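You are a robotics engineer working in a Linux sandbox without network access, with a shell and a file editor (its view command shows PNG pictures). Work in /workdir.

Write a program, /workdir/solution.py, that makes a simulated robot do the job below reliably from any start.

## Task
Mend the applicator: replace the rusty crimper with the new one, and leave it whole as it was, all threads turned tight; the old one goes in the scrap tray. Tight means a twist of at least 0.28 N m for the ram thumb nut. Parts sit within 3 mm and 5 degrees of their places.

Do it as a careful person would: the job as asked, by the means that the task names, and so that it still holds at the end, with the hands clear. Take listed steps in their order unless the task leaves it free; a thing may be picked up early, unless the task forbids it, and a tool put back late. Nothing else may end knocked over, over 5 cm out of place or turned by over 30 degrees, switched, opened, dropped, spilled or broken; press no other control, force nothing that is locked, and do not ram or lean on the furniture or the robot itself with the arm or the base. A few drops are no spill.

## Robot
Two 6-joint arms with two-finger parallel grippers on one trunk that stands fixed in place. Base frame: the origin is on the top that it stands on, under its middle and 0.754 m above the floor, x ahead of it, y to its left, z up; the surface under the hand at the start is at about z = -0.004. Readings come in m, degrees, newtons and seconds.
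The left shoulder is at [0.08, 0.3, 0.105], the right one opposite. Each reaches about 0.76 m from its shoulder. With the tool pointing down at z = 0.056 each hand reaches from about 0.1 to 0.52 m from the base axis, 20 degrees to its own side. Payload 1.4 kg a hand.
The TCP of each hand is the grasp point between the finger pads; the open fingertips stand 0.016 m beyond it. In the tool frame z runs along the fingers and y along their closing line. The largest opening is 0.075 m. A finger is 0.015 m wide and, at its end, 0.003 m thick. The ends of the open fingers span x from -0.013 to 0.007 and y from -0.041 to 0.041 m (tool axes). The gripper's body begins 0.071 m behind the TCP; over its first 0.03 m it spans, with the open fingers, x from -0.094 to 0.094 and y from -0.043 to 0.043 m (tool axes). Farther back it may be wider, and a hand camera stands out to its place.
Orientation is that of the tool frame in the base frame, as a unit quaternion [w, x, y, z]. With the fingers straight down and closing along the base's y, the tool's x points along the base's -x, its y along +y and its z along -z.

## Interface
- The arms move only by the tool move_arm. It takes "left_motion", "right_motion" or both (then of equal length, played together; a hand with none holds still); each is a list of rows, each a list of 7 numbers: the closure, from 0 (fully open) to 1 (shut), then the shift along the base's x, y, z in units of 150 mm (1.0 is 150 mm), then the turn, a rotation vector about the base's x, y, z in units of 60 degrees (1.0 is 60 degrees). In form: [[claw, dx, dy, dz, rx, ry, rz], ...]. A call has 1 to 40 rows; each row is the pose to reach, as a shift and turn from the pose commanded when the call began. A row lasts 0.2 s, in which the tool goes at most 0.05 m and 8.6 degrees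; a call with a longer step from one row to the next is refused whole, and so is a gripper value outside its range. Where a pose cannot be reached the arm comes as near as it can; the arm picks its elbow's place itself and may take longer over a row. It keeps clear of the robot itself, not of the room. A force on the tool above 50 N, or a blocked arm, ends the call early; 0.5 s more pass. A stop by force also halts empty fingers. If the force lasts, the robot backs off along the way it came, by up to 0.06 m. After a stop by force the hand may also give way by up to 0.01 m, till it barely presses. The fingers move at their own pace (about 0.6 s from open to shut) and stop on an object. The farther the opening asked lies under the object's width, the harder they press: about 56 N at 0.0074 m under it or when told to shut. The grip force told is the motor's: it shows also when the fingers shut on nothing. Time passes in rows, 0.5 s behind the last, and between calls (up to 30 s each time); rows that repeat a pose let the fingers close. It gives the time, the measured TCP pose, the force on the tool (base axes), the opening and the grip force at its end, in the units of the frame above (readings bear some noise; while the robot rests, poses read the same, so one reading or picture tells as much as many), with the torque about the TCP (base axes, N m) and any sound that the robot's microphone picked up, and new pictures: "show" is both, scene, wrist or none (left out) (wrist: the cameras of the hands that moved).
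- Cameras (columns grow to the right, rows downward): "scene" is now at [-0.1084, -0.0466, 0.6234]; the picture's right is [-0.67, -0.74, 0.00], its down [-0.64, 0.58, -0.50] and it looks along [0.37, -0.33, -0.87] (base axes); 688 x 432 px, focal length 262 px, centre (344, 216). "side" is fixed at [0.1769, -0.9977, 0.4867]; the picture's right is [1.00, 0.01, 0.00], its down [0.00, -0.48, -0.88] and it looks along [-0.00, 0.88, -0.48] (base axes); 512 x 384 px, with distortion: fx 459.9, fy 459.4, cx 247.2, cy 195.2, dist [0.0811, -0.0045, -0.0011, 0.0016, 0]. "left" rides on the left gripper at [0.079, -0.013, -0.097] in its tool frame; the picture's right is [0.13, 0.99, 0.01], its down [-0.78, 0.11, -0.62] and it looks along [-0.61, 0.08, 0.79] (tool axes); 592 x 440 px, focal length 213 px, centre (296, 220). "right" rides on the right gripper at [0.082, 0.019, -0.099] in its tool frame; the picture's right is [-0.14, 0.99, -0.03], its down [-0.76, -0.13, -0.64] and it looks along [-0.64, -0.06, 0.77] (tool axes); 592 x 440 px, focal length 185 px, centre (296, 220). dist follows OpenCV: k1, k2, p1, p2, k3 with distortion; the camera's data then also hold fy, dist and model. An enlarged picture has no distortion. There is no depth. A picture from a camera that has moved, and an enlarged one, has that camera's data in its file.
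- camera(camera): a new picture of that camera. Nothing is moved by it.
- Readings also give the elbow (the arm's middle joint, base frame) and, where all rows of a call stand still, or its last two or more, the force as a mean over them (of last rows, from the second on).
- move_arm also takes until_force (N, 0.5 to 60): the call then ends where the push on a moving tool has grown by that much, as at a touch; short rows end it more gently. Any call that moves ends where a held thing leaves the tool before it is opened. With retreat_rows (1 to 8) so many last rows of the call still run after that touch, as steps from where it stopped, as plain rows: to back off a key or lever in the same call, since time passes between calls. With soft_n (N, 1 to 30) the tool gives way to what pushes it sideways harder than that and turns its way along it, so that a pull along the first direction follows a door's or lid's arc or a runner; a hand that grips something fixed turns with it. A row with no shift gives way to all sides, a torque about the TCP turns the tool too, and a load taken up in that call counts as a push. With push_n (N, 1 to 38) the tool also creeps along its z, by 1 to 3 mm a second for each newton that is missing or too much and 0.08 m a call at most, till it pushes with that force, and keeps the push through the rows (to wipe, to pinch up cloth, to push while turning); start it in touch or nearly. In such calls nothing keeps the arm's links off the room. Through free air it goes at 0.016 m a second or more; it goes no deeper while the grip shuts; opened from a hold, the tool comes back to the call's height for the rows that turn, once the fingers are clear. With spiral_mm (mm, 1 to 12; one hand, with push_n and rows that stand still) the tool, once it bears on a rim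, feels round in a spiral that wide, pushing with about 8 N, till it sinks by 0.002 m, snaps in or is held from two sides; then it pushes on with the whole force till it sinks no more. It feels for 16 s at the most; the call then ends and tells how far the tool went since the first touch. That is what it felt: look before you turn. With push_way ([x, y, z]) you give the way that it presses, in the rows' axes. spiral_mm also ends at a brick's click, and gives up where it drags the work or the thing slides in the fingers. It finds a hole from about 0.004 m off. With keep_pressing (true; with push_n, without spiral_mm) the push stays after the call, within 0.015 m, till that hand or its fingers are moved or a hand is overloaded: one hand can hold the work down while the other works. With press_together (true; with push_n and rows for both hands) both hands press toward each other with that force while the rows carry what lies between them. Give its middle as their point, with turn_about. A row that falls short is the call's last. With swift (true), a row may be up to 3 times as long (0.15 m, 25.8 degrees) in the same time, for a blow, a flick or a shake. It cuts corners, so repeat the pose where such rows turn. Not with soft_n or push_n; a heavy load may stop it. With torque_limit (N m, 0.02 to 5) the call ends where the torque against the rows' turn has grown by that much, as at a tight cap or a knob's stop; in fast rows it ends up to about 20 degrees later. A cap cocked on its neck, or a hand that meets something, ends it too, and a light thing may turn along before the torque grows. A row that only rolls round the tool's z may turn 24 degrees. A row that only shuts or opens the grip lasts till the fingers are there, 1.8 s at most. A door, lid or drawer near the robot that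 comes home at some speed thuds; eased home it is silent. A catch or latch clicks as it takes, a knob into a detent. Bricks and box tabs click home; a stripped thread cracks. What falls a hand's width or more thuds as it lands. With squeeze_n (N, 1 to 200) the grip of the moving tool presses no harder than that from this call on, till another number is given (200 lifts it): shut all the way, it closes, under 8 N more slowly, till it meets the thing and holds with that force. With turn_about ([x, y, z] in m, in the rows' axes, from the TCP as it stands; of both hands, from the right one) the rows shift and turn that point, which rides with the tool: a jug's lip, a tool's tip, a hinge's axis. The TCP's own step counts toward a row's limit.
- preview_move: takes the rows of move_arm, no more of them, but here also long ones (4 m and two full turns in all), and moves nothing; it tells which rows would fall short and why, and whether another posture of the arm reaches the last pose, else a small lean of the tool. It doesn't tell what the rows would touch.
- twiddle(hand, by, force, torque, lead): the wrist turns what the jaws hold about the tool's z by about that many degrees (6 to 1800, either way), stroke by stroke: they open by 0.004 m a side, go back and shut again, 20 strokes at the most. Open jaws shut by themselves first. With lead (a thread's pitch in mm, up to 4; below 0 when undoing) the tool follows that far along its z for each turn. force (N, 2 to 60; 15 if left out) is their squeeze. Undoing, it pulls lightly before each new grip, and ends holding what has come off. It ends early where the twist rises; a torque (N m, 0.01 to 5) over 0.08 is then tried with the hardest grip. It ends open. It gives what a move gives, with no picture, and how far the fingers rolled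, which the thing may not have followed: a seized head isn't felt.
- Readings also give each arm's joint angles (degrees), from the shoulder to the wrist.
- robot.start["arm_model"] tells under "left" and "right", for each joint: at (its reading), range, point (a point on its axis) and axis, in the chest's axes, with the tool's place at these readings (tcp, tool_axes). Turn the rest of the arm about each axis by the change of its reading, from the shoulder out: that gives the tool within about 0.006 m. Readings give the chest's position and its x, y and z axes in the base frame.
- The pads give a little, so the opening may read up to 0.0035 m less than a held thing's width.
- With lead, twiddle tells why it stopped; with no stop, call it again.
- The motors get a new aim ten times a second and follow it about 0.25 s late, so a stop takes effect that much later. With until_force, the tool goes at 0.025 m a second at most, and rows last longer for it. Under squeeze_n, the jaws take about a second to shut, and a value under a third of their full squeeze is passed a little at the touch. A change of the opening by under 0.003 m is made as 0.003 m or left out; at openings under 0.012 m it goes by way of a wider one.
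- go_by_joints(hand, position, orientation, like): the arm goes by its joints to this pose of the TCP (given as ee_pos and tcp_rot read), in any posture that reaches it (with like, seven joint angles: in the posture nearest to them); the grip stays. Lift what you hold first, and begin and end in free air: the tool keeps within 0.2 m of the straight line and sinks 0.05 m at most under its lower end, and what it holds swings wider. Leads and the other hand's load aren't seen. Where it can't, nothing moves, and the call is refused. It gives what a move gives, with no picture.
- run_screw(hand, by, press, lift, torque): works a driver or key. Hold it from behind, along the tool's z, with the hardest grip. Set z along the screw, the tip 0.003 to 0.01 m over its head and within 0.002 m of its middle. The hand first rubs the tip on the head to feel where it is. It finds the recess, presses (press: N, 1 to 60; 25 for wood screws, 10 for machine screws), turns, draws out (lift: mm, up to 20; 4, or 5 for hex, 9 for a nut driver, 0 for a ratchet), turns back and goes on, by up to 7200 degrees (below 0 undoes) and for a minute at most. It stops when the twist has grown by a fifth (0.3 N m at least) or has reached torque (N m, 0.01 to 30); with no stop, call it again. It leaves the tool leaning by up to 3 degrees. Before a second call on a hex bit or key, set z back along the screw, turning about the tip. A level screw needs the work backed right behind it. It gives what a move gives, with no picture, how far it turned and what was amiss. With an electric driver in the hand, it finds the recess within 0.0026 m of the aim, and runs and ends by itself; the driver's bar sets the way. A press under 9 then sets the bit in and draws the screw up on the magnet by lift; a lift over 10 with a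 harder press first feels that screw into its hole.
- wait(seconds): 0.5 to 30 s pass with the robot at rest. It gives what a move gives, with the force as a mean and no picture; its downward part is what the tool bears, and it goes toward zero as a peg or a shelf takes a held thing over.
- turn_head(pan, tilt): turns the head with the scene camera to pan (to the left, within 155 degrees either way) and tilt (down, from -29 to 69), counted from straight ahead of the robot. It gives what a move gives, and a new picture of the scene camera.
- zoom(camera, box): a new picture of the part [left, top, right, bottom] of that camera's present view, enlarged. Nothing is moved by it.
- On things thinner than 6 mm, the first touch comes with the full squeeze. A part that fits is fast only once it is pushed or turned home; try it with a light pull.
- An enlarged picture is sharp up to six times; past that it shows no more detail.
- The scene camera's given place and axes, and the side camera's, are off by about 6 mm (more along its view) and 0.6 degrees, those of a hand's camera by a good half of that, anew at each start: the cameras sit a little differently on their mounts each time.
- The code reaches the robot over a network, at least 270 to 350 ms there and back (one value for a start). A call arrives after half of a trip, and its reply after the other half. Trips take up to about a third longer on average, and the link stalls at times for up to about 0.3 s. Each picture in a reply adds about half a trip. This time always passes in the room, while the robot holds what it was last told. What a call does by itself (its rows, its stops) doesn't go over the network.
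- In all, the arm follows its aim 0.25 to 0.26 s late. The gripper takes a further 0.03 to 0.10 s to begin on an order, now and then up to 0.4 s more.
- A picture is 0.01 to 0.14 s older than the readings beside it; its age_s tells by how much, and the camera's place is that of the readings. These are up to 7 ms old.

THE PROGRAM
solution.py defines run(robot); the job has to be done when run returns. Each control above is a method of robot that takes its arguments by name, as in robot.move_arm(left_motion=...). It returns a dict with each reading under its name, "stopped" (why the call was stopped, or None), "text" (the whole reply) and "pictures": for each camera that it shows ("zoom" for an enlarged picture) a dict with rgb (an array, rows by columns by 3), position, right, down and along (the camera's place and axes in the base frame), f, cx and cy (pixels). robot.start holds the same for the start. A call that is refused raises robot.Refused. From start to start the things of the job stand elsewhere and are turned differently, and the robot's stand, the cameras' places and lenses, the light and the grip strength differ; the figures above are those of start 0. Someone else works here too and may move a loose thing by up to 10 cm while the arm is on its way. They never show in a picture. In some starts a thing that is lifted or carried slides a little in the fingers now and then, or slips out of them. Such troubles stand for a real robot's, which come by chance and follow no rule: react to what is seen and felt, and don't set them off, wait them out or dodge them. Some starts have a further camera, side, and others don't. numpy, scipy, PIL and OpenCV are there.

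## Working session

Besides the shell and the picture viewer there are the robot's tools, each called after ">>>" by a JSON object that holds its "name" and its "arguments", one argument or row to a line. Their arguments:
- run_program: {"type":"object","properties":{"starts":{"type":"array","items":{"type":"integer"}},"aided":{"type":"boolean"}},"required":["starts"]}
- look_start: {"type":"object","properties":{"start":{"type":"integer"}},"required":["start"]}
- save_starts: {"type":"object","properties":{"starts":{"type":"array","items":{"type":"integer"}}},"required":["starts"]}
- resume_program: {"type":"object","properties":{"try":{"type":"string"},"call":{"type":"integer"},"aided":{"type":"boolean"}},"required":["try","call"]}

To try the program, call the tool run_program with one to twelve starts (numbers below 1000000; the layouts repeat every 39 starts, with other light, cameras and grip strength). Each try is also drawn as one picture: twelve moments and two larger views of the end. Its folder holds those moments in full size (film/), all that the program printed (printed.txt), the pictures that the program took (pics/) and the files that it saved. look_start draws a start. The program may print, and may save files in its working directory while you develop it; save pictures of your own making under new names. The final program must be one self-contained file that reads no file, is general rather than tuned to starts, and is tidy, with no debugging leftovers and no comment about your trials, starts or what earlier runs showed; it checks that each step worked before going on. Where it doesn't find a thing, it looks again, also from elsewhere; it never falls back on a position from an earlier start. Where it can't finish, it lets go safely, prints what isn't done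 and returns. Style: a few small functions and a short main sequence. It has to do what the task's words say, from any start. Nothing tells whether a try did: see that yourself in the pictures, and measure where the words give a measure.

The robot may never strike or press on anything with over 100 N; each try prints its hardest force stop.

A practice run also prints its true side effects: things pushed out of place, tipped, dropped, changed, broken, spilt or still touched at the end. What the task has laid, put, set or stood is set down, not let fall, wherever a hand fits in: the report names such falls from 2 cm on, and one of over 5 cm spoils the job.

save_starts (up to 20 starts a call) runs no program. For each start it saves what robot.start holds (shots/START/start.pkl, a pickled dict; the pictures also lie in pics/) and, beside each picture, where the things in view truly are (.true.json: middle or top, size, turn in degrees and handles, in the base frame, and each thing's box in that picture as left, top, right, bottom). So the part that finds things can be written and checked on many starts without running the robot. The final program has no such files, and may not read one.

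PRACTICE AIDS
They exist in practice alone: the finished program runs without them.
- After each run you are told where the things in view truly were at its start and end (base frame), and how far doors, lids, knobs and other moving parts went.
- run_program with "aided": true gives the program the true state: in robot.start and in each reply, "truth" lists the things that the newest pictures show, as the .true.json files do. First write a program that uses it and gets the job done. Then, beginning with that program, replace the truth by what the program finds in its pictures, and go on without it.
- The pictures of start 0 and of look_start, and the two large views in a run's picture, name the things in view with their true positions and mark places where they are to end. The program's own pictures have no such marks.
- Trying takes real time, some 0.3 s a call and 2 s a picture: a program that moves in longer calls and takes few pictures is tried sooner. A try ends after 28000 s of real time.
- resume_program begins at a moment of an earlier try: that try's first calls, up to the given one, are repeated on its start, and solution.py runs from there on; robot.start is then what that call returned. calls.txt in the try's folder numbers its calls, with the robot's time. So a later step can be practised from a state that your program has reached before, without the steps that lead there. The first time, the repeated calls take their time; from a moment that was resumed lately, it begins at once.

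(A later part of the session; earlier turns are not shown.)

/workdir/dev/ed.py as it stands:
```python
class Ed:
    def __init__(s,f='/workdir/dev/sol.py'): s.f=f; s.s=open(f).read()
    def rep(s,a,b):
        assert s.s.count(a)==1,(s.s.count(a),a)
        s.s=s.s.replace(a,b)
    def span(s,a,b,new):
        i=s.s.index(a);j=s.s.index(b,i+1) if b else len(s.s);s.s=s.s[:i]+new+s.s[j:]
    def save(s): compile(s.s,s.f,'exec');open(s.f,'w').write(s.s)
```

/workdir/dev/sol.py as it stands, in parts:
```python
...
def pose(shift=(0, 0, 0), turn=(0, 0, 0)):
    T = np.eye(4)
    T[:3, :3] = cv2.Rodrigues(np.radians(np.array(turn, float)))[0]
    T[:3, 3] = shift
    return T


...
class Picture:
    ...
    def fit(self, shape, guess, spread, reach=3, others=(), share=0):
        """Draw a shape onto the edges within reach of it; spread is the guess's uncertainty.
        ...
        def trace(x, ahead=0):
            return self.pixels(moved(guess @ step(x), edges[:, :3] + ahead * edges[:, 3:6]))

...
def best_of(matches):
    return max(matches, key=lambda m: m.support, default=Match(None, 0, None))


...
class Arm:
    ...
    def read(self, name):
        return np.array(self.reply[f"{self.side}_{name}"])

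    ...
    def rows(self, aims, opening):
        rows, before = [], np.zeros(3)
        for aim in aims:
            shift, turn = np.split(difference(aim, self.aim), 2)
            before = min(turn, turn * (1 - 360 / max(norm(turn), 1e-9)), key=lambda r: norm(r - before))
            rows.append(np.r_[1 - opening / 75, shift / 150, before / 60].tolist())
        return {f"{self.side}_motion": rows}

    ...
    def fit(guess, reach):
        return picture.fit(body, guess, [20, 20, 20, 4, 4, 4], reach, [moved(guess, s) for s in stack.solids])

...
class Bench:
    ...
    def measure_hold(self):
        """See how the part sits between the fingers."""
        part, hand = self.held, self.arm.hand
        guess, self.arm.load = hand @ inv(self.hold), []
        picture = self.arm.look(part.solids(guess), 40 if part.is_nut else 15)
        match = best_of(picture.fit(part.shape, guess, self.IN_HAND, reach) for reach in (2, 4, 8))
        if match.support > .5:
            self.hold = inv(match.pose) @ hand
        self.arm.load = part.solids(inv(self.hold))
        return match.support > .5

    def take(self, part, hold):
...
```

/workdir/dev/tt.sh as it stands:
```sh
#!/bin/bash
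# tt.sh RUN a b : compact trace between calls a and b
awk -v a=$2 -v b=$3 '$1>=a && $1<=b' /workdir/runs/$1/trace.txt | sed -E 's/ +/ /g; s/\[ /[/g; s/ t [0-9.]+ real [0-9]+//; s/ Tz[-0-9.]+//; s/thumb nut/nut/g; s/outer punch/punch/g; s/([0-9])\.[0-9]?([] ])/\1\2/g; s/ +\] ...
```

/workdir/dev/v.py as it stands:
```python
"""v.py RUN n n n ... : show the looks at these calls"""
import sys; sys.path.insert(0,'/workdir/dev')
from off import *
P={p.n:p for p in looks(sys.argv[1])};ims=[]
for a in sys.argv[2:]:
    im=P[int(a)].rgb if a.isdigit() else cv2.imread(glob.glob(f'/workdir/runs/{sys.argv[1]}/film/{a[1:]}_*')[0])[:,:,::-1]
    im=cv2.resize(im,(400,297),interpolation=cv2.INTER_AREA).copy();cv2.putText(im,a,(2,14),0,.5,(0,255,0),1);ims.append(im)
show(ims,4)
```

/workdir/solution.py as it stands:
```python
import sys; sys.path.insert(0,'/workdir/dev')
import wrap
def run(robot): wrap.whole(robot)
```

```bash
cd /workdir/dev; cat > e8.py <<'E'
from ed import Ed
e=Ed()
e.rep('''        match = best_of(picture.fit(part.shape, guess, self.IN_HAND, reach) for reach in (2, 4, 8))
''','''        match = best_of(picture.fit(part.shape, guess, self.IN_HAND, reach) for reach in (2, 4, 8))
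        if match.support < .85:
            slips = [pose((0, 0, z), (0, pitch, 0)) for z in (0, 2, -2) for pitch in (0, 5, -5, 10, -10)]
            match = best_of(picture.fit(part.shape, hand @ slip @ inv(self.hold), self.IN_HAND, reach)
                            for slip in slips for reach in (2, 4, 8))
''')
e.save()
E
python e8.py; awk 'length>120' sol.py; python -m pyflakes sol.py 2>&1 | head -3
```

```text
python3.13: No module named pyflakes
```

>>> {"name": "run_program", "arguments": {
  "starts": [297,298,299,301,303,304,305,306,308,309],
  "aided": true
}}

```text
start 297: the program ran to its end; ended at 1307 s after 567 calls; force stops 0; side effects: none; picture: runs/035_start297/film.png
truly, at the start (base frame, m): crimper middle [0.392, -0.406, 0.014], turned -96.0 degrees; blue spacer middle [0.292, -0.349, 0.042], turned -84.0 degrees; outer punch middle [0.294, -0.364, 0.05], turned -84.0 degrees; clamp plate middle [0.292, -0.349, 0.059], turned -84.0 degrees; ram thumb nut middle [0.289, -0.322, 0.072], turned -135.0 degrees; ram thumb nut middle [0.295, -0.375, 0.071], turned -84.0 degrees; rusty crimper middle [0.294, -0.367, 0.033], turned -84.0 degrees; scrap tray top [0.332, -0.092, 0.001], turned -93.0 degrees; crimper rest middle [0.393, -0.402, 0.003], turned -96.0 degrees; leaflet middle [0.559, -0.318, 0.131], turned -84.0 degrees; shims bin middle [0.605, 0.321, 0.056], turned -84.0 degrees; scrap tray middle [0.332, -0.092, 0.011], turned -93.0 degrees; pawls bin middle [0.623, 0.16, 0.056], turned -84.0 degrees; washers bin middle [0.571, 0.629, 0.056], turned -83.0 degrees; guides bin middle [0.641, -0.001, 0.056], turned -84.0 degrees
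truly, at the end (base frame, m): crimper middle [0.295, -0.366, 0.033], turned -83.0 degrees; blue spacer middle [0.293, -0.348, 0.042], turned -84.0 degrees; outer punch middle [0.295, -0.363, 0.05], turned -84.0 degrees; clamp plate middle [0.293, -0.348, 0.059], turned -83.0 degrees; ram thumb nut middle [0.289, -0.322, 0.071], turned -97.0 degrees; ram thumb nut middle [0.295, -0.375, 0.071], turned 176.0 degrees; rusty crimper middle [0.327, -0.093, 0.005], turned 86.0 degrees; scrap tray top [0.333, -0.092, 0.001], turned -93.0 degrees; scrap tray middle [0.333, -0.092, 0.011], turned -93.0 degrees; shims bin middle [0.605, 0.321, 0.056], turned -84.0 degrees; pawls bin middle [0.623, 0.16, 0.056], turned -84.0 degrees; crimper rest middle [0.393, -0.402, 0.003], turned -96.0 degrees; leaflet middle [0.559, -0.318, 0.131], turned -84.0 degrees; washers bin middle [0.571, 0.629, 0.056], turned -83.0 degrees; guides bin middle [0.641, -0.001, 0.056], turned -84.0 degrees
The applicator is mended.
real 1025

start 298: the program ran to its end; ended at 1563 s after 617 calls; force stops 0; side effects: none; picture: runs/035_start298/film.png
truly, at the start (base frame, m): crimper middle [0.348, -0.409, 0.008], turned -87.0 degrees; blue spacer middle [0.278, -0.194, 0.035], turned -88.0 degrees; outer punch middle [0.279, -0.209, 0.043], turned -88.0 degrees; clamp plate middle [0.278, -0.194, 0.052], turned -88.0 degrees; ram thumb nut middle [0.278, -0.168, 0.064], turned -88.0 degrees; ram thumb nut middle [0.279, -0.221, 0.064], turned -88.0 degrees; rusty crimper middle [0.279, -0.212, 0.027], turned -88.0 degrees; scrap tray top [0.187, 0.087, -0.005], turned -75.0 degrees; leaflet middle [0.518, -0.186, 0.126], turned -90.0 degrees; crimper rest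 middle [0.348, -0.405, -0.003], turned -87.0 degrees; pawls bin middle [0.65, 0.285, 0.049], turned -89.0 degrees; shims bin middle [0.645, 0.447, 0.049], turned -88.0 degrees; scrap tray middle [0.187, 0.087, 0.005], turned -75.0 degrees; guides bin middle [0.655, 0.123, 0.049], turned -89.0 degrees; spacers bin middle [0.672, -0.489, 0.049], turned -89.0 degrees
truly, at the end (base frame, m): crimper middle [0.279, -0.212, 0.027], turned -89.0 degrees; blue spacer middle [0.278, -0.194, 0.035], turned -88.0 degrees; outer punch middle [0.279, -0.209, 0.043], turned -89.0 degrees; clamp plate middle [0.278, -0.194, 0.052], turned -88.0 degrees; ram thumb nut middle [0.278, -0.168, 0.064], turned -3.0 degrees; ram thumb nut middle [0.279, -0.221, 0.064], turned -4.0 degrees; rusty crimper middle [0.184, 0.081, -0.001], turned 105.0 degrees; scrap tray top [0.187, 0.087, -0.005], turned -75.0 degrees; scrap tray middle [0.187, 0.087, 0.005], turned -75.0 degrees; pawls bin middle [0.65, 0.285, 0.049], turned -89.0 degrees; shims bin middle [0.645, 0.447, 0.049], turned -88.0 degrees; guides bin middle [0.655, 0.123, 0.049], turned -89.0 degrees; leaflet middle [0.518, -0.186, 0.126], turned -90.0 degrees; crimper rest middle [0.348, -0.405, -0.003], turned -87.0 degrees
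The applicator is mended.
real 1234

start 299: the program ran to its end; ended at 1332 s after 544 calls; force stops 0; side effects: none; picture: runs/035_start299/film.png
truly, at the start (base frame, m): crimper middle [0.231, 0.131, 0.01], turned -134.0 degrees; blue spacer middle [0.218, 0.347, 0.036], turned -95.0 degrees; outer punch middle [0.217, 0.333, 0.044], turned -95.0 degrees; clamp plate middle [0.218, 0.347, 0.052], turned -95.0 degrees; ram thumb nut middle [0.22, 0.373, 0.065], turned -83.0 degrees; ram thumb nut middle [0.216, 0.322, 0.064], turned -95.0 degrees; rusty crimper middle [0.217, 0.33, 0.028], turned -95.0 degrees; scrap tray top [0.307, 0.58, -0.002], turned -65.0 degrees; leaflet middle [0.486, 0.326, 0.127], turned -95.0 degrees; anvils bin middle [0.553, -0.311, 0.058], turned -94.0 degrees; crimper rest middle [0.234, 0.134, 0.0], turned -134.0 degrees; dowels bin middle [0.565, -0.149, 0.058], turned -94.0 degrees; scrap tray middle [0.307, 0.58, 0.008], turned -65.0 degrees; spacers bin middle [0.578, 0.012, 0.058], turned -95.0 degrees
truly, at the end (base frame, m): crimper middle [0.217, 0.331, 0.028], turned -94.0 degrees; blue spacer middle [0.218, 0.347, 0.036], turned -94.0 degrees; outer punch middle [0.217, 0.334, 0.044], turned -94.0 degrees; clamp plate middle [0.218, 0.347, 0.052], turned -94.0 degrees; ram thumb nut middle [0.22, 0.373, 0.064], turned -115.0 degrees; ram thumb nut middle [0.216, 0.322, 0.064], turned -45.0 degrees; rusty crimper middle [0.307, 0.578, 0.002], turned 115.0 degrees; scrap tray top [0.307, 0.58, -0.002], turned -65.0 degrees; anvils bin middle [0.553, -0.311, 0.058], turned -94.0 degrees; dowels bin middle [0.565, -0.149, 0.058], turned -94.0 degrees; scrap tray middle [0.307,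 0.58, 0.009], turned -65.0 degrees; leaflet middle [0.486, 0.326, 0.127], turned -95.0 degrees; spacers bin middle [0.578, 0.012, 0.058], turned -95.0 degrees; crimper rest middle [0.234, 0.134, 0.0], turned -134.0 degrees
The applicator is mended.
real 1115

start 301: the program ran to its end; ended at 1509 s after 634 calls; force stops 0; side effects: none; picture: runs/035_start301/film.png
truly, at the start (base frame, m): crimper middle [0.255, -0.052, 0.01], turned -65.0 degrees; blue spacer middle [0.294, 0.175, 0.035], turned -95.0 degrees; outer punch middle [0.292, 0.161, 0.043], turned -95.0 degrees; clamp plate middle [0.294, 0.175, 0.051], turned -95.0 degrees; ram thumb nut middle [0.296, 0.199, 0.062], turned -95.0 degrees; ram thumb nut middle [0.291, 0.15, 0.062], turned -95.0 degrees; rusty crimper middle [0.292, 0.158, 0.027], turned -95.0 degrees; scrap tray top [0.37, 0.39, -0.002], turned -95.0 degrees; scrap tray middle [0.37, 0.39, 0.008], turned -95.0 degrees; leaflet middle [0.561, 0.15, 0.137], turned -95.0 degrees; dowels bin middle [0.635, -0.326, 0.055], turned -95.0 degrees; spacers bin middle [0.65, -0.165, 0.055], turned -96.0 degrees; crimper rest middle [0.253, -0.049, 0.0], turned -65.0 degrees; anvils bin middle [0.62, -0.488, 0.055], turned -94.0 degrees; guides bin middle [0.705, 0.444, 0.055], turned -96.0 degrees
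truly, at the end (base frame, m): crimper middle [0.292, 0.159, 0.027], turned -95.0 degrees; blue spacer middle [0.293, 0.175, 0.035], turned -95.0 degrees; outer punch middle [0.292, 0.161, 0.043], turned -95.0 degrees; clamp plate middle [0.293, 0.175, 0.051], turned -95.0 degrees; ram thumb nut middle [0.296, 0.199, 0.062], turned 6.0 degrees; ram thumb nut middle [0.291, 0.15, 0.062], turned 11.0 degrees; rusty crimper middle [0.37, 0.389, 0.002], turned 85.0 degrees; scrap tray top [0.374, 0.389, -0.002], turned -95.0 degrees; scrap tray middle [0.374, 0.389, 0.008], turned -95.0 degrees; dowels bin middle [0.635, -0.326, 0.055], turned -95.0 degrees; spacers bin middle [0.65, -0.165, 0.055], turned -96.0 degrees; crimper rest middle [0.253, -0.049, 0.0], turned -65.0 degrees; anvils bin middle [0.62, -0.488, 0.055], turned -94.0 degrees; leaflet middle [0.561, 0.15, 0.137], turned -95.0 degrees
Trying again: the clamp plate did not go onto the studs.
The applicator is mended.
real 1204

start 303: the program ran to its end; ended at 1524 s after 622 calls; force stops 0; side effects: none; picture: runs/035_start303/film.png
truly, at the start (base frame, m): crimper middle [0.332, 0.124, 0.013], turned -84.0 degrees; blue spacer middle [0.229, 0.348, 0.039], turned -86.0 degrees; outer punch middle [0.23, 0.333, 0.047], turned -86.0 degrees; clamp plate middle [0.229, 0.348, 0.055], turned -86.0 degrees; ram thumb nut middle [0.227, 0.373, 0.067], turned -86.0 degrees; ram thumb nut middle [0.23, 0.322, 0.068], turned 86.0 degrees; rusty crimper middle [0.23, 0.33, 0.031], turned -86.0 degrees; scrap tray top [0.158, 0.648, -0.001], turned -70.0 degrees; scrap tray middle [0.158, 0.648, 0.009], turned -70.0 degrees; anvils bin middle [0.654, -0.255, 0.06], turned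 -85.0 degrees; dowels bin middle [0.643, -0.094, 0.06], turned -86.0 degrees; leaflet middle [0.492, 0.377, 0.124], turned -85.0 degrees; guides bin middle [0.593, 0.679, 0.06], turned -87.0 degrees; crimper rest middle [0.332, 0.128, 0.002], turned -84.0 degrees; spacers bin middle [0.633, 0.068, 0.06], turned -87.0 degrees
truly, at the end (base frame, m): crimper middle [0.229, 0.331, 0.031], turned -87.0 degrees; blue spacer middle [0.228, 0.347, 0.039], turned -86.0 degrees; outer punch middle [0.23, 0.334, 0.047], turned -86.0 degrees; clamp plate middle [0.229, 0.348, 0.055], turned -86.0 degrees; ram thumb nut middle [0.227, 0.373, 0.067], turned -49.0 degrees; ram thumb nut middle [0.23, 0.322, 0.067], turned -84.0 degrees; rusty crimper middle [0.157, 0.646, 0.004], turned 110.0 degrees; scrap tray top [0.158, 0.648, 0.0], turned -70.0 degrees; scrap tray middle [0.158, 0.648, 0.009], turned -70.0 degrees; anvils bin middle [0.654, -0.255, 0.06], turned -85.0 degrees; dowels bin middle [0.643, -0.094, 0.06], turned -86.0 degrees; leaflet middle [0.492, 0.377, 0.124], turned -85.0 degrees; crimper rest middle [0.332, 0.128, 0.002], turned -84.0 degrees; spacers bin middle [0.633, 0.068, 0.06], turned -87.0 degrees
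Trying again: the outer punch is not between the fingers.
The applicator is mended.
real 1185

start 304: the program ran to its end; ended at 1270 s after 552 calls; force stops 0; side effects: none; picture: runs/035_start304/film.png
truly, at the start (base frame, m): crimper middle [0.306, -0.021, 0.014], turned -130.0 degrees; blue spacer middle [0.267, 0.172, 0.043], turned -94.0 degrees; outer punch middle [0.266, 0.157, 0.052], turned -94.0 degrees; clamp plate middle [0.267, 0.172, 0.061], turned -94.0 degrees; ram thumb nut middle [0.269, 0.199, 0.074], turned -75.0 degrees; ram thumb nut middle [0.265, 0.145, 0.073], turned 49.0 degrees; rusty crimper middle [0.266, 0.154, 0.035], turned -94.0 degrees; scrap tray top [0.326, 0.417, 0.002], turned -128.0 degrees; scrap tray middle [0.326, 0.417, 0.011], turned -128.0 degrees; leaflet middle [0.565, 0.151, 0.128], turned -95.0 degrees; dowels bin middle [0.616, -0.323, 0.055], turned -94.0 degrees; spacers bin middle [0.628, -0.161, 0.055], turned -95.0 degrees; anvils bin middle [0.603, -0.484, 0.055], turned -94.0 degrees; crimper rest middle [0.308, -0.018, 0.004], turned -130.0 degrees; guides bin middle [0.675, 0.449, 0.055], turned -95.0 degrees; pawls bin middle [0.687, 0.611, 0.055], turned -95.0 degrees
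truly, at the end (base frame, m): crimper middle [0.267, 0.153, 0.035], turned -94.0 degrees; blue spacer middle [0.267, 0.173, 0.043], turned -94.0 degrees; outer punch middle [0.267, 0.158, 0.052], turned -94.0 degrees; clamp plate middle [0.267, 0.172, 0.06], turned -95.0 degrees; ram thumb nut middle [0.269, 0.199, 0.073], turned -133.0 degrees; ram thumb nut middle [0.265, 0.145, 0.073], turned -137.0 degrees; rusty crimper middle [0.326, 0.413, 0.006], turned 52.0 degrees; scrap tray top [0.328, 0.414, 0.002], turned -128.0 degrees; scrap tray middle [0.328, 0.414, 0.011], turned -128.0 degrees; dowels bin middle [0.616, -0.323, 0.055], turned -94.0 degrees; spacers bin middle [0.628, -0.161, 0.055], turned -95.0 degrees; anvils bin middle [0.603, -0.484, 0.055], turned -94.0 degrees; crimper rest middle [0.308, -0.018, 0.004], turned -130.0 degrees; leaflet middle [0.565, 0.151, 0.128], turned -95.0 degrees; guides bin middle [0.675, 0.449, 0.055], turned -95.0 degrees
The applicator is mended.
real 1024

start 305: the program ran to its end; ended at 1234 s after 508 calls; force stops 0; side effects: none; picture: runs/035_start305/film.png
truly, at the start (base frame, m): crimper middle [0.295, 0.148, 0.011], turned 65.0 degrees; outer punch middle [0.231, 0.301, 0.045], turned -95.0 degrees; clamp plate middle [0.233, 0.315, 0.053], turned -95.0 degrees; ram thumb nut middle [0.235, 0.341, 0.065], turned -95.0 degrees; ram thumb nut middle [0.23, 0.29, 0.066], turned -136.0 degrees; rusty crimper middle [0.231, 0.298, 0.029], turned -95.0 degrees; scrap tray top [0.146, 0.466, -0.002], turned -127.0 degrees; leaflet middle [0.5, 0.293, 0.133], turned -95.0 degrees; anvils bin middle [0.563, -0.345, 0.054], turned -94.0 degrees; crimper rest middle [0.295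, 0.165, 0.0], turned -116.0 degrees; dowels bin middle [0.576, -0.183, 0.054], turned -94.0 degrees; scrap tray middle [0.146, 0.466, 0.009], turned -127.0 degrees; spacers bin middle [0.59, -0.022, 0.054], turned -95.0 degrees; guides bin middle [0.642, 0.588, 0.054], turned -95.0 degrees
truly, at the end (base frame, m): crimper middle [0.231, 0.299, 0.029], turned -95.0 degrees; blue spacer middle [0.232, 0.315, 0.037], turned -95.0 degrees; outer punch middle [0.231, 0.302, 0.045], turned -95.0 degrees; clamp plate middle [0.233, 0.315, 0.053], turned -95.0 degrees; ram thumb nut middle [0.235, 0.341, 0.065], turned -39.0 degrees; ram thumb nut middle [0.23, 0.29, 0.065], turned -162.0 degrees; rusty crimper middle [0.148, 0.464, 0.002], turned 53.0 degrees; scrap tray top [0.146, 0.466, -0.002], turned -127.0 degrees; scrap tray middle [0.146, 0.466, 0.009], turned -127.0 degrees; anvils bin middle [0.563, -0.345, 0.054], turned -94.0 degrees; dowels bin middle [0.576, -0.183, 0.054], turned -94.0 degrees; crimper rest middle [0.294, 0.165, 0.0], turned -118.0 degrees; leaflet middle [0.5, 0.293, 0.133], turned -95.0 degrees; spacers bin middle [0.59, -0.022, 0.054], turned -95.0 degrees
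The applicator is mended.
real 1017

start 306: the program ran to its end; ended at 1458 s after 591 calls; force stops 0; side effects: none; picture: runs/035_start306/film.png
truly, at the start (base frame, m): crimper middle [0.126, 0.058, 0.012], turned -100.0 degrees; blue spacer middle [0.288, 0.153, 0.036], turned -96.0 degrees; outer punch middle [0.287, 0.14, 0.044], turned -96.0 degrees; clamp plate middle [0.288, 0.153, 0.051], turned -96.0 degrees; ram thumb nut middle [0.291, 0.178, 0.063], turned -96.0 degrees; ram thumb nut middle [0.286, 0.129, 0.063], turned -96.0 degrees; rusty crimper middle [0.287, 0.137, 0.028], turned -96.0 degrees; scrap tray top [0.335, 0.398, -0.001], turned -86.0 degrees; scrap tray middle [0.335, 0.398, 0.009], turned -86.0 degrees; leaflet middle [0.556, 0.127, 0.132], turned -96.0 degrees; dowels bin middle [0.627, -0.35, 0.058], turned -95.0 degrees; spacers bin middle [0.642, -0.188, 0.058], turned -96.0 degrees; anvils bin middle [0.611, -0.511, 0.058], turned -95.0 degrees; guides bin middle [0.701, 0.421, 0.058], turned -96.0 degrees; crimper rest middle [0.135, 0.057, 0.001], turned -72.0 degrees; pawls bin middle [0.717, 0.582, 0.058], turned -96.0 degrees
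truly, at the end (base frame, m): crimper middle [0.287, 0.137, 0.028], turned -96.0 degrees; blue spacer middle [0.288, 0.153, 0.036], turned -95.0 degrees; outer punch middle [0.287, 0.139, 0.044], turned -96.0 degrees; clamp plate middle [0.288, 0.153, 0.051], turned -96.0 degrees; ram thumb nut middle [0.291, 0.178, 0.063], turned -167.0 degrees; ram thumb nut middle [0.286, 0.129, 0.063], turned -164.0 degrees; rusty crimper middle [0.334, 0.395, 0.003], turned 94.0 degrees; scrap tray top [0.335, 0.398, -0.001], turned -86.0 degrees; scrap tray middle [0.335, 0.398, 0.009], turned -86.0 degrees; dowels bin middle [0.627, -0.35, 0.058], turned -95.0 degrees; spacers bin middle [0.642, -0.188, 0.058], turned -96.0 degrees; anvils bin middle [0.611, -0.511, 0.058], turned -95.0 degrees; crimper rest middle [0.14, 0.057, 0.001], turned -72.0 degrees; leaflet middle [0.556, 0.127, 0.132], turned -96.0 degrees
The applicator is mended.
real 1173

start 308: the program ran to its end; ended at 1271 s after 533 calls; force stops 0; side effects: none; picture: runs/035_start308/film.png
truly, at the start (base frame, m): crimper middle [0.242, 0.191, 0.014], turned -120.0 degrees; blue spacer middle [0.272, 0.357, 0.039], turned -92.0 degrees; outer punch middle [0.271, 0.343, 0.047], turned -92.0 degrees; clamp plate middle [0.272, 0.357, 0.055], turned -92.0 degrees; ram thumb nut middle [0.273, 0.382, 0.066], turned -92.0 degrees; ram thumb nut middle [0.271, 0.332, 0.067], turned 66.0 degrees; rusty crimper middle [0.271, 0.34, 0.031], turned -92.0 degrees; scrap tray top [0.177, 0.584, 0.001], turned -102.0 degrees; leaflet middle [0.559, 0.35, 0.121], turned -106.0 degrees; crimper rest middle [0.244, 0.195, 0.003], turned -120.0 degrees; anvils bin middle [0.633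, -0.286, 0.057], turned -91.0 degrees; dowels bin middle [0.639, -0.125, 0.057], turned -92.0 degrees; spacers bin middle [0.645, 0.037, 0.057], turned -93.0 degrees; scrap tray middle [0.177, 0.584, 0.01], turned -102.0 degrees
truly, at the end (base frame, m): crimper middle [0.271, 0.341, 0.031], turned -92.0 degrees; blue spacer middle [0.271, 0.357, 0.039], turned -92.0 degrees; outer punch middle [0.271, 0.344, 0.047], turned -92.0 degrees; clamp plate middle [0.272, 0.357, 0.055], turned -92.0 degrees; ram thumb nut middle [0.273, 0.382, 0.066], turned -90.0 degrees; ram thumb nut middle [0.271, 0.332, 0.066], turned -152.0 degrees; rusty crimper middle [0.177, 0.579, 0.005], turned 78.0 degrees; scrap tray top [0.176, 0.584, 0.001], turned -102.0 degrees; scrap tray middle [0.176, 0.584, 0.01], turned -102.0 degrees; anvils bin middle [0.633, -0.286, 0.057], turned -91.0 degrees; dowels bin middle [0.639, -0.125, 0.057], turned -92.0 degrees; crimper rest middle [0.244, 0.195, 0.003], turned -120.0 degrees; leaflet middle [0.559, 0.35, 0.121], turned -106.0 degrees; spacers bin middle [0.645, 0.037, 0.057], turned -93.0 degrees
The applicator is mended.
real 1051

start 309: the program ran to its end; ended at 1288 s after 557 calls; force stops 0; side effects: none; picture: runs/035_start309/film.png
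truly, at the start (base frame, m): crimper middle [0.292, 0.128, 0.016], turned 125.0 degrees; blue spacer middle [0.238, 0.357, 0.044], turned -96.0 degrees; outer punch middle [0.237, 0.342, 0.052], turned -96.0 degrees; clamp plate middle [0.238, 0.357, 0.061], turned -96.0 degrees; ram thumb nut middle [0.241, 0.383, 0.073], turned 64.0 degrees; ram thumb nut middle [0.235, 0.331, 0.073], turned -96.0 degrees; rusty crimper middle [0.236, 0.339, 0.035], turned -96.0 degrees; scrap tray top [0.309, 0.591, 0.003], turned -67.0 degrees; leaflet middle [0.507, 0.331, 0.142], turned -95.0 degrees; anvils bin middle [0.559, -0.307, 0.058], turned -95.0 degrees; crimper rest middle [0.279, 0.147, 0.006], turned -95.0 degrees; dowels bin middle [0.575, -0.146, 0.058], turned -95.0 degrees; scrap tray middle [0.309, 0.591, 0.013], turned -67.0 degrees; spacers bin middle [0.591, 0.015, 0.058], turned -96.0 degrees; guides bin middle [0.651, 0.624, 0.058], turned -96.0 degrees
truly, at the end (base frame, m): crimper middle [0.236, 0.339, 0.035], turned -95.0 degrees; blue spacer middle [0.239, 0.357, 0.044], turned -96.0 degrees; outer punch middle [0.237, 0.343, 0.052], turned -96.0 degrees; clamp plate middle [0.238, 0.356, 0.061], turned -96.0 degrees; ram thumb nut middle [0.241, 0.383, 0.073], turned 7.0 degrees; ram thumb nut middle [0.235, 0.331, 0.073], turned -107.0 degrees; rusty crimper middle [0.306, 0.588, 0.007], turned 113.0 degrees; scrap tray top [0.309, 0.591, 0.003], turned -67.0 degrees; anvils bin middle [0.559, -0.307, 0.058], turned -95.0 degrees; scrap tray middle [0.309, 0.591, 0.013], turned -67.0 degrees; dowels bin middle [0.575, -0.146, 0.058], turned -95.0 degrees; leaflet middle [0.507, 0.331, 0.142], turned -95.0 degrees; spacers bin middle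 [0.591, 0.015, 0.058], turned -96.0 degrees; crimper rest middle [0.279, 0.147, 0.006], turned -95.0 degrees
The applicator is mended.
real 1050
```

```bash
cd /workdir; dev/tt.sh 035_start301 0 9999 | awk '{a[NR]=$0} /!! lower_on/{for(i=NR-26;i<=NR-4;i++) print a[i]; exit}' | grep -v 'see_body'; python - <<'E'
import glob,numpy as np
R=[]
for f in sorted(glob.glob('/workdir/runs/03[2-5]_*/trace.txt')):
    last=None
    for l in open(f):
        if 'feel_round' in l and 'gap' in l: last=l
        if 'rise_of thumb' in l and last:
            t=[int(x) for x in last.split('gap')[1].split()[1:]];R.append((sorted(t)[-2],sum(x>24 for x in t),f.split('/')[-2][9:],t));last=None
R.sort();print(len(R),np.percentile([r[0] for r in R],[0,10,50,90]),np.percentile([r[1] for r in R],[0,10,50,90]))
for r in R[:4]+sorted(R,key=lambda r:r[1])[:4]: print(r[2],*r[3])
E
```

```text
 367 settle [0 0 0 -0 -0 -0] F[0 0 -0] gap38.1
 369 close_on clamp plate gap -0 [-0 -2 16] yaw -180 tilt 0.6
 369 > lower_on clamp plate
 371 measure_hold 0.96 [-0 -0 16] yaw -179 tilt 1.4
 374 settle [0 -0 -0 0 -0 -0] F[-0 0 -1] gap25.0
 375 slide [-0 0 6 0 -0 -0] F[2 -1 6] gap25.0
 376 slide [2 -1 2 -0 -0 -0] F[1 0 -1] gap25.0
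 377 measure_hold 1.00 [-0 -0 16] yaw -179 tilt 1.0
 382 settle [0 0 0 -0 -0 -0] F[-1 0 -1] gap25.0
 383 slide [-0 0 6 -0 0 -0] F[2 -1 8] gap25.0
 384 slide [0 0 0 -0 -0 0] F[0 -0 -0] gap25.0
 385 measure_hold 0.89 [0 0 15] yaw -179 tilt 0.4
 387 settle [-0 0 0 0 0 -0] F[-1 0 -1] gap25.0
 388 slide [-1 1 6 0 -0 0] F[0 -2 7] gap25.0
 389 slide [0 -0 0 -0 -0 0] F[-1 0 -2] gap25.0
 390 measure_hold 0.96 [0 0 15] yaw -179 tilt 0.4
 392 settle [0 -0 0 -0 0 0] F[0 -0 -1] gap25.0
 393 slide [-0 1 7 0 0 0] F[1 -2 7] gap25.0
 394 slide [0 -1 2 -0 -0 -0] F[-0 1 -1] gap25.0
78 [52.  55.  57.  62.3] [ 3.   4.   8.  13.3]
295 48 52 44 31 28 24 15 27 37 52 51 46 34 31 27 27
272 49 45 51 52 42 35 28 42 31 35 23 26 25 60 51 51
286 35 30 18 26 51 53 52 53 53 45 27 24 19 30 45 54
241 28 28 33 37 42 51 53 54 45 52 28 24 21 32 41 67
196 9 11 4 8 7 21 46 59 65
204 9 3 7 5 3 4 5 8 3 7 7 15 24 49 59 60
297 6 4 4 6 6 3 9 8 5 6 6 10 23 49 74 62
298 5 10 9 9 6 3 15 55 51 56 68
```

```bash
cd /workdir; awk '$1>=270 && $1<=425' runs/035_start301/trace.txt | grep -A4 'measure_hold' | grep -v '^--' | sed -E 's/ +/ /g; s/ Tz.*//' | awk '/measure/{c=0} {c++} c<=4' | cut -c1-90; grep body runs/035_start301/trace.txt | head -1; cd dev; python v.py 035_start301 371 372 377 385
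```

```text
 287 measure_hold 0.96 [-1.1 0. 16.3] yaw -179.9 tilt 2.0
 288 see_body 0.99 [-1.4 0.3 0.3 0. 0. 0.1]
 292 settle [ 0.3 -0.3 0.3 0.2 -0.1 -0.1] F[ 0. 0.4 -1.3]
 293 slide [-0.8 0.9 5.7 0.2 -0.1 0.1] F[ 0.8 -2.2 8.6]
 295 measure_hold 0.90 [-1.2 -0.2 15.2] yaw -179.9 tilt 1.1
 296 see_body 0.99 [-0.4 -0.8 0.6 0. 0. -0.2]
 299 settle [-0.6 -0.1 -0.5 0. 0.1 -0. ] F[ 0.3 0. -1.1]
 300 slide [-1.1 0.8 5.9 0.1 0.1 0. ] F[ 0.6 -1.5 8.7]
 302 measure_hold 0.47 [-1.3 -0.3 16.4] yaw -179.4 tilt 2.8
 303 see_body 0.99 [-1.6 -0.3 0.4 0. 0. 0.1]
 305 settle [-0.6 0.4 0. 0. 0.1 -0.2] F[ 0. 0.1 -2.5]
 306 slide [-0. 0.1 -0.7 -0.1 -0. 0. ] F[ 0.6 -1.2 0.3]
 325 measure_hold 0.99 [-1.4 0. 16.4] yaw -179.7 tilt 1.2
 326 see_body 1.00 [ 0.2 -0.2 0.2 0. 0. -0.1]
 330 settle [-0.2 0.1 -0.5 0.1 -0.1 0.1] F[ 0.3 -1.3 0.9]
 331 slide [-0.3 0.3 2.8 -0.1 -0.3 0.1] F[ 0.1 -1.2 1.4]
 349 measure_hold 0.95 [-0.1 0.2 16.6] yaw -179.7 tilt 1.0
 350 see_body 0.99 [-1.2 0.3 -0.1 0. 0. 0. ]
 353 settle [-0.1 0.2 0. 0. -0.1 -0.1] F[ 0.1 -0.7 -0.6]
 354 slide [-0.7 0.1 -1. 0.1 0. -0.2] F[ 0.7 0.3 -0.8]
 371 measure_hold 0.96 [-0.7 -0.2 16.7] yaw -179.9 tilt 1.4
 372 see_body 1.00 [-1. 0.3 0.1 0. 0. 0. ]
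 374 settle [ 0.6 -0.1 -0.2 0. -0. -0.1] F[-0.3 0.5 -1.4]
 375 slide [-0.5 0.6 6.2 0. -0. -0.1] F[ 2.5 -1.4 6.7]
 377 measure_hold 1.00 [-0.6 -0.2 16. ] yaw -179.6 tilt 1.0
 378 see_body 1.00 [-0.3 -0.8 0.6 0. 0. -0.2]
 382 settle [ 0.1 0.3 0.3 -0. -0. -0. ] F[-1.3 0.2 -1.6]
 383 slide [-0.9 0.8 6.1 -0. 0.1 -0.1] F[ 2.9 -1.2 8.1]
 385 measure_hold 0.89 [ 0.1 0.2 15.6] yaw -179.6 tilt 0.4
 386 see_body 1.00 [-1.6 -0.1 0.2 0. 0. 0.1]
 387 settle [-0.6 0.1 0.2 0.2 0.2 -0.1] F[-1. 0.8 -1.1]
 388 slide [-1.4 1.2 6.8 0.3 -0. 0.1] F[ 0.6 -2.7 7.9]
 390 measure_hold 0.96 [ 0.1 0.2 15.6] yaw -179.7 tilt 0.4
 391 see_body 0.99 [-1.6 -0.3 0.3 0. 0. 0.1]
 392 settle [ 0.1 -0. 0. -0.1 0. 0.1] F[ 0.2 -0.3 -1.4]
 393 slide [-0.8 1.2 7. 0.1 0.2 0.2] F[ 1.4 -2.3 7.5]
 418 measure_hold 0.99 [-2.4 0. 16.8] yaw -179.6 tilt 0.6
 419 see_body 1.00 [-1. 0.3 0.4 0. 0. 0.1]
 423 settle [-0.4 0.5 -0.6 0. 0.1 -0.1] F[-1.4 -0.3 -1. ]
 424 slide [-0.7 0.5 -0.6 -0. 0.1 0.2] F[-1. -0.1 0.1]
  26 left body [293.4 174.8  -8.5] -94.9 k 0.991 off [ 0.   0.2  0.8 -1.2  0.1  2. ] stand [-0.3 -0.8] sag [1.1 2.8]
```

View /workdir/dev/m.png

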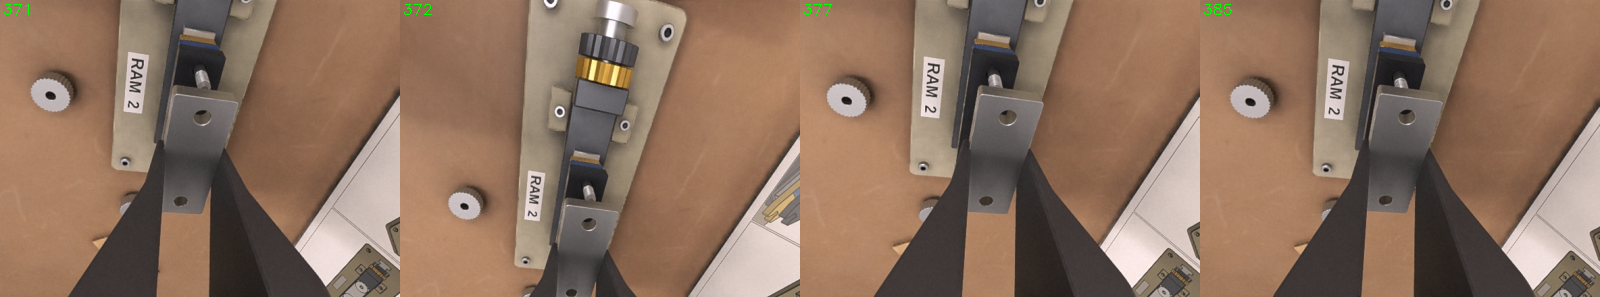

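```bash
cd /workdir; python - <<'E'
import glob,numpy as np,collections
C=collections.Counter();rows=[]
arr=lambda l:np.array(l.split('[')[1].split(']')[0].split(),float)
for f in sorted(glob.glob('/workdir/runs/03[2-5]_*/trace.txt')):
    L=open(f).read().split('\n');n=0;per=[]
    for i,l in enumerate(L):
        if '> lower_on' in l: n=0;name=l.split()[3];per.append(0)
        if 'measure_hold' in l and 'see_body' in L[i+1] and 'slide' in L[i+3]:
            n+=1;per[-1]=n;s=arr(L[i+3]);ok=s[2]<3.5;C[name=='thumb',n,bool(ok)]+=1
            if n<3 and name!='thumb': rows.append((ok,*arr(L[i+1])[:2],-s[1],s[0],arr(l)[2],abs(float(l.split()[-3]))>90,'left' in L[0]))
    if sum(per)>8: print(f.split('/')[-2],per)
print(sorted(C.items()))
R=np.array(rows,float);np.set_printoptions(precision=2,suppress=True)
print('ok bodyx bodyy driftx drifty holdz yaw180 left')
for k in(1,0): print(R[R[:,0]==k].mean(0),R[R[:,0]==k].std(0)[1:6])
print(R[R[:,0]==0][:,1:])
E
```

```text
033_start241 [1, 1, 3, 2, 1, 1]
035_start301 [3, 1, 1, 4, 1, 1, 1]
[((False, 1, False), 8), ((False, 1, True), 149), ((False, 2, False), 3), ((False, 2, True), 6), ((False, 3, False), 1), ((False, 3, True), 2), ((False, 4, False), 1), ((True, 1, True), 77)]
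ok bodyx bodyy driftx drifty holdz yaw180 left
[ 1.   -0.47  0.02  0.01 -0.5  16.33  0.83  0.74] [0.76 0.36 0.51 0.32 0.73]
[ 0.   -0.85  0.06 -0.38 -0.69 16.24  1.    0.64] [0.48 0.52 0.43 0.52 0.61]
[[-1.   0.2 -0.7 -1.  15.9  1.   1. ]
 [-0.9  0.3 -0.2 -0.6 17.1  1.   0. ]
 [ 0.1 -0.6 -0.2 -1.3 16.4  1.   0. ]
 [-0.6  0.4 -0.5 -1.4 15.1  1.   0. ]
 [-1.6  0.6  0.6  0.4 16.6  1.   1. ]
 [-1.1  0.1 -0.  -0.3 16.4  1.   0. ]
 [-1.4  0.3 -0.9 -0.8 16.3  1.   1. ]
 [-0.4 -0.8 -0.8 -1.1 15.2  1.   1. ]
 [-1.   0.3 -0.6 -0.5 16.7  1.   1. ]
 [-0.3 -0.8 -0.8 -0.9 16.   1.   1. ]
 [-1.1  0.7 -0.1 -0.1 16.9  1.   1. ]]
```

```bash
cd /workdir/dev; python - <<'E'
from ed import Ed
e=Ed()
e.rep('for nudge in ((0, 0), (0, 0), (1.5, 0), (-1.5, 0)):','for nudge in ((0, 0), (0, .5), (1.3, .5), (-1.3, .5), (0, 1.6), (0, -1)):')
e.save()
E
cd ..; cp dev/sol.py dev/sol_v10.py; cp dev/drops4.py solution.py
```

```text
(no output)
```

>>> {"name": "run_program", "arguments": {
  "starts": [1022,1023,1024,1025],
  "aided": true
}}

```text
start 1022: the program ran to its end; ended at 3445 s after 1500 calls; force stops 0; side effects: none; picture: runs/036_start1022/film.png
truly, at the start (base frame, m): crimper middle [0.227, 0.108, 0.009], turned -103.0 degrees; blue spacer middle [0.306, 0.231, 0.035], turned -97.0 degrees; outer punch middle [0.304, 0.217, 0.043], turned -97.0 degrees; clamp plate middle [0.306, 0.231, 0.051], turned -97.0 degrees; ram thumb nut middle [0.309, 0.256, 0.065], turned -171.0 degrees; ram thumb nut middle [0.303, 0.206, 0.063], turned -97.0 degrees; rusty crimper middle [0.304, 0.214, 0.027], turned -97.0 degrees; scrap tray top [0.268, 0.519, -0.004], turned -96.0 degrees; leaflet middle [0.558, 0.201, 0.124], turned -94.0 degrees; dowels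 bin middle [0.632, -0.279, 0.057], turned -96.0 degrees; crimper rest middle [0.213, 0.136, -0.002], turned -85.0 degrees; anvils bin middle [0.613, -0.44, 0.057], turned -96.0 degrees; scrap tray middle [0.268, 0.519, 0.007], turned -96.0 degrees; spacers bin middle [0.651, -0.119, 0.057], turned -98.0 degrees; guides bin middle [0.725, 0.489, 0.057], turned -97.0 degrees
truly, at the end (base frame, m): crimper middle [0.217, 0.089, 0.006], turned -64.0 degrees; blue spacer middle [0.384, 0.405, -0.004], turned 83.0 degrees; outer punch middle [0.223, 0.349, -0.004], turned -98.0 degrees; clamp plate middle [0.108, 0.239, -0.004], turned 90.0 degrees; ram thumb nut middle [0.365, -0.056, 0.005], turned 127.0 degrees; ram thumb nut middle [0.349, -0.407, 0.005], turned 95.0 degrees; rusty crimper middle [0.304, 0.214, 0.027], turned -96.0 degrees; scrap tray top [0.268, 0.519, -0.004], turned -96.0 degrees; scrap tray middle [0.268, 0.519, 0.007], turned -96.0 degrees; dowels bin middle [0.632, -0.279, 0.057], turned -96.0 degrees; anvils bin middle [0.613, -0.44, 0.057], turned -96.0 degrees; crimper rest middle [0.214, 0.133, -0.002], turned -87.0 degrees; spacers bin middle [0.651, -0.119, 0.057], turned -98.0 degrees; leaflet middle [0.558, 0.201, 0.124], turned -94.0 degrees
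t111:39 t150:FAIL the thumb nut was not found t642:FAIL the thumb nut was not found c1005:22 c1027:FAIL the clamp plate is out of reach o1198:25 o1223:51 o1274:42 b1341:41 b1382:44 b1426:63

start 1023: the program ran to its end; ended at 2095 s after 969 calls; force stops 0; side effects: none; picture: runs/036_start1023/film.png
truly, at the start (base frame, m): crimper middle [0.144, 0.194, 0.009], turned 91.0 degrees; blue spacer middle [0.235, 0.342, 0.033], turned -89.0 degrees; outer punch middle [0.235, 0.328, 0.041], turned -89.0 degrees; clamp plate middle [0.235, 0.342, 0.049], turned -89.0 degrees; ram thumb nut middle [0.235, 0.366, 0.06], turned 6.0 degrees; ram thumb nut middle [0.236, 0.317, 0.06], turned 51.0 degrees; rusty crimper middle [0.235, 0.325, 0.026], turned -89.0 degrees; scrap tray top [0.163, 0.658, -0.003], turned -142.0 degrees; leaflet middle [0.504, 0.348, 0.132], turned -89.0 degrees; anvils bin middle [0.635, -0.28, 0.057], turned -88.0 degrees; crimper rest middle [0.149, 0.19, -0.001], turned -89.0 degrees; dowels bin middle [0.631, -0.118, 0.057], turned -88.0 degrees; spacers bin middle [0.627, 0.044, 0.057], turned -89.0 degrees; guides bin middle [0.613, 0.656, 0.057], turned -89.0 degrees; scrap tray middle [0.163, 0.658, 0.008], turned -142.0 degrees
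truly, at the end (base frame, m): crimper middle [0.144, 0.194, 0.009], turned 91.0 degrees; blue spacer middle [0.332, 0.138, -0.004], turned -88.0 degrees; outer punch middle [0.271, 0.18, -0.004], turned -89.0 degrees; clamp plate middle [0.347, 0.461, -0.004], turned -89.0 degrees; ram thumb nut middle [0.34, 0.282, 0.0], turned 65.0 degrees; ram thumb nut middle [0.365, 0.346, 0.0], turned -178.0 degrees; rusty crimper middle [0.235, 0.325, 0.026], turned -89.0 degrees; scrap tray top [0.163, 0.658, -0.003], turned -142.0 degrees; scrap tray middle [0.163, 0.658, 0.008], turned -142.0 degrees; anvils bin middle [0.635, -0.28, 0.057], turned -88.0 degrees; dowels bin middle [0.631, -0.118, 0.057], turned -88.0 degrees; crimper rest middle [0.149, 0.19, -0.001], turned -89.0 degrees; leaflet middle [0.504, 0.348, 0.132], turned -89.0 degrees; spacers bin middle [0.627, 0.044, 0.057], turned -89.0 degrees
t90:38 t128:21 t149:20 t231:65 t296:39 t335:88 c447:41 c488:46 c534:23 o583:96 o679:24 o703:93 b822:42 b864:48 b912:42

start 1024: the program ran to its end; ended at 2116 s after 940 calls; force stops 0; side effects: none; picture: runs/036_start1024/film.png
truly, at the start (base frame, m): crimper middle [0.363, 0.136, 0.016], turned -54.0 degrees; blue spacer middle [0.267, 0.295, 0.04], turned -91.0 degrees; outer punch middle [0.267, 0.281, 0.048], turned -91.0 degrees; clamp plate middle [0.267, 0.295, 0.056], turned -91.0 degrees; ram thumb nut middle [0.268, 0.32, 0.068], turned 147.0 degrees; ram thumb nut middle [0.267, 0.27, 0.068], turned 141.0 degrees; rusty crimper middle [0.267, 0.278, 0.032], turned -91.0 degrees; scrap tray top [0.21, 0.503, 0.002], turned -75.0 degrees; leaflet middle [0.536, 0.29, 0.137], turned -91.0 degrees; crimper rest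 middle [0.361, 0.139, 0.005], turned -54.0 degrees; anvils bin middle [0.641, -0.342, 0.056], turned -90.0 degrees; dowels bin middle [0.644, -0.18, 0.056], turned -91.0 degrees; scrap tray middle [0.21, 0.503, 0.011], turned -75.0 degrees; spacers bin middle [0.647, -0.018, 0.056], turned -92.0 degrees; guides bin middle [0.657, 0.594, 0.056], turned -92.0 degrees
truly, at the end (base frame, m): crimper middle [0.365, 0.135, 0.016], turned -52.0 degrees; blue spacer middle [0.396, 0.34, 0.002], turned -91.0 degrees; outer punch middle [0.272, 0.127, 0.002], turned 90.0 degrees; clamp plate middle [0.343, 0.462, 0.002], turned -91.0 degrees; ram thumb nut middle [0.382, 0.408, 0.005], turned -103.0 degrees; ram thumb nut middle [0.429, 0.272, 0.005], turned 125.0 degrees; rusty crimper middle [0.267, 0.279, 0.032], turned -92.0 degrees; scrap tray top [0.21, 0.503, 0.002], turned -75.0 degrees; scrap tray middle [0.21, 0.503, 0.011], turned -75.0 degrees; anvils bin middle [0.641, -0.342, 0.056], turned -90.0 degrees; dowels bin middle [0.644, -0.18, 0.056], turned -91.0 degrees; leaflet middle [0.543, 0.29, 0.137], turned -90.0 degrees; crimper rest middle [0.36, 0.142, 0.005], turned -55.0 degrees; spacers bin middle [0.647, -0.018, 0.056], turned -92.0 degrees
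t83:61 t144:64 t208:71 t342:20 t362:61 t423:64 c509:22 c531:55 c586:43 o654:38 o692:42 o734:48 b818:41 b859:49 b908:21

start 1025: the program ran to its end; ended at 2330 s after 1088 calls; force stops 0; side effects: none; picture: runs/036_start1025/film.png
truly, at the start (base frame, m): crimper middle [0.326, 0.158, 0.014], turned 84.0 degrees; blue spacer middle [0.209, 0.364, 0.037], turned -86.0 degrees; outer punch middle [0.21, 0.35, 0.045], turned -86.0 degrees; clamp plate middle [0.209, 0.364, 0.053], turned -86.0 degrees; ram thumb nut middle [0.207, 0.388, 0.064], turned 84.0 degrees; ram thumb nut middle [0.211, 0.34, 0.065], turned 34.0 degrees; rusty crimper middle [0.21, 0.347, 0.03], turned -86.0 degrees; scrap tray top [0.234, 0.634, 0.001], turned -74.0 degrees; scrap tray middle [0.234, 0.634, 0.01], turned -74.0 degrees; anvils bin middle [0.637, -0.238, 0.057], turned -85.0 degrees; dowels bin middle [0.626, -0.077, 0.057], turned -85.0 degrees; leaflet middle [0.477, 0.382, 0.129], turned -86.0 degrees; crimper rest middle [0.313, 0.158, 0.004], turned -75.0 degrees
truly, at the end (base frame, m): crimper middle [0.326, 0.158, 0.014], turned 84.0 degrees; blue spacer middle [0.188, 0.191, 0.001], turned -86.0 degrees; outer punch middle [0.336, 0.28, 0.001], turned -86.0 degrees; clamp plate middle [0.267, 0.346, 0.001], turned -85.0 degrees; ram thumb nut middle [0.345, 0.447, 0.004], turned 165.0 degrees; ram thumb nut middle [0.29, 0.36, 0.004], turned -150.0 degrees; rusty crimper middle [0.209, 0.347, 0.03], turned -86.0 degrees; scrap tray top [0.234, 0.634, 0.001], turned -74.0 degrees; scrap tray middle [0.234, 0.634, 0.01], turned -74.0 degrees; anvils bin middle [0.637, -0.238, 0.057], turned -85.0 degrees; dowels bin middle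 [0.626, -0.077, 0.057], turned -85.0 degrees; leaflet middle [0.478, 0.382, 0.129], turned -86.0 degrees; crimper rest middle [0.313, 0.158, 0.004], turned -75.0 degrees
t102:41 t143:84 t227:77 t369:84 t453:54 t507:142 c675:25 c700:48 c748:FAIL the clamp plate is out of reach o816:46 o862:42 o904:46 b975:55 b1030:23 b1053:23
```

```bash
cd /workdir; dev/tt.sh 036_start1022 150 400 | grep 'spot.*\[2[5-9][0-9] ' | head -14; echo; dev/tt.sh 036_start1025 748 800 | grep -v 'r72\|> find\|free_place\|slide\|confirm\|fetch' | head -12; grep -h 'spot thumb nut r40' runs/036_start1025/trace.txt | awk '$1<760' | tail -1 | cut -c1-100
```

```text
 380 spot nut r72 0.54 face 0 [266 -257 1 -0 0 0]
 382 spot nut r40 0.50 face 1 [293 -229 1 -0 0 92]

 749 DROPPED clamp plate 56
 751 > lay_aside clamp plate
 756 spot clamp plate r40 1.00 face 0 [21 63 -0 -0 -0 -2]
 759 spot clamp plate r40 1.00 face 0 [21 63 -0 0 0 -2]
 760 spot nut r40 0.90 face 2 [16 89 1 -0 -0 0]
 760 choose_hold clamp plate None
 760 > push clamp plate
 777 !! push clamp plate the clamp plate is out of reach
 777 !! lay_aside clamp plate the clamp plate is out of reach
 777 > lay_aside clamp plate
 781 spot clamp plate r40 1.00 face 0 [22 63 -0 -0 -0 -2]
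 784 spot clamp plate r40 1.00 face 0 [21 63 -0 0 0 -2]
 713     spot thumb nut r40 0.99 face 0 [-54.7 108.2   1.    0.   -0.   -0. ]
```

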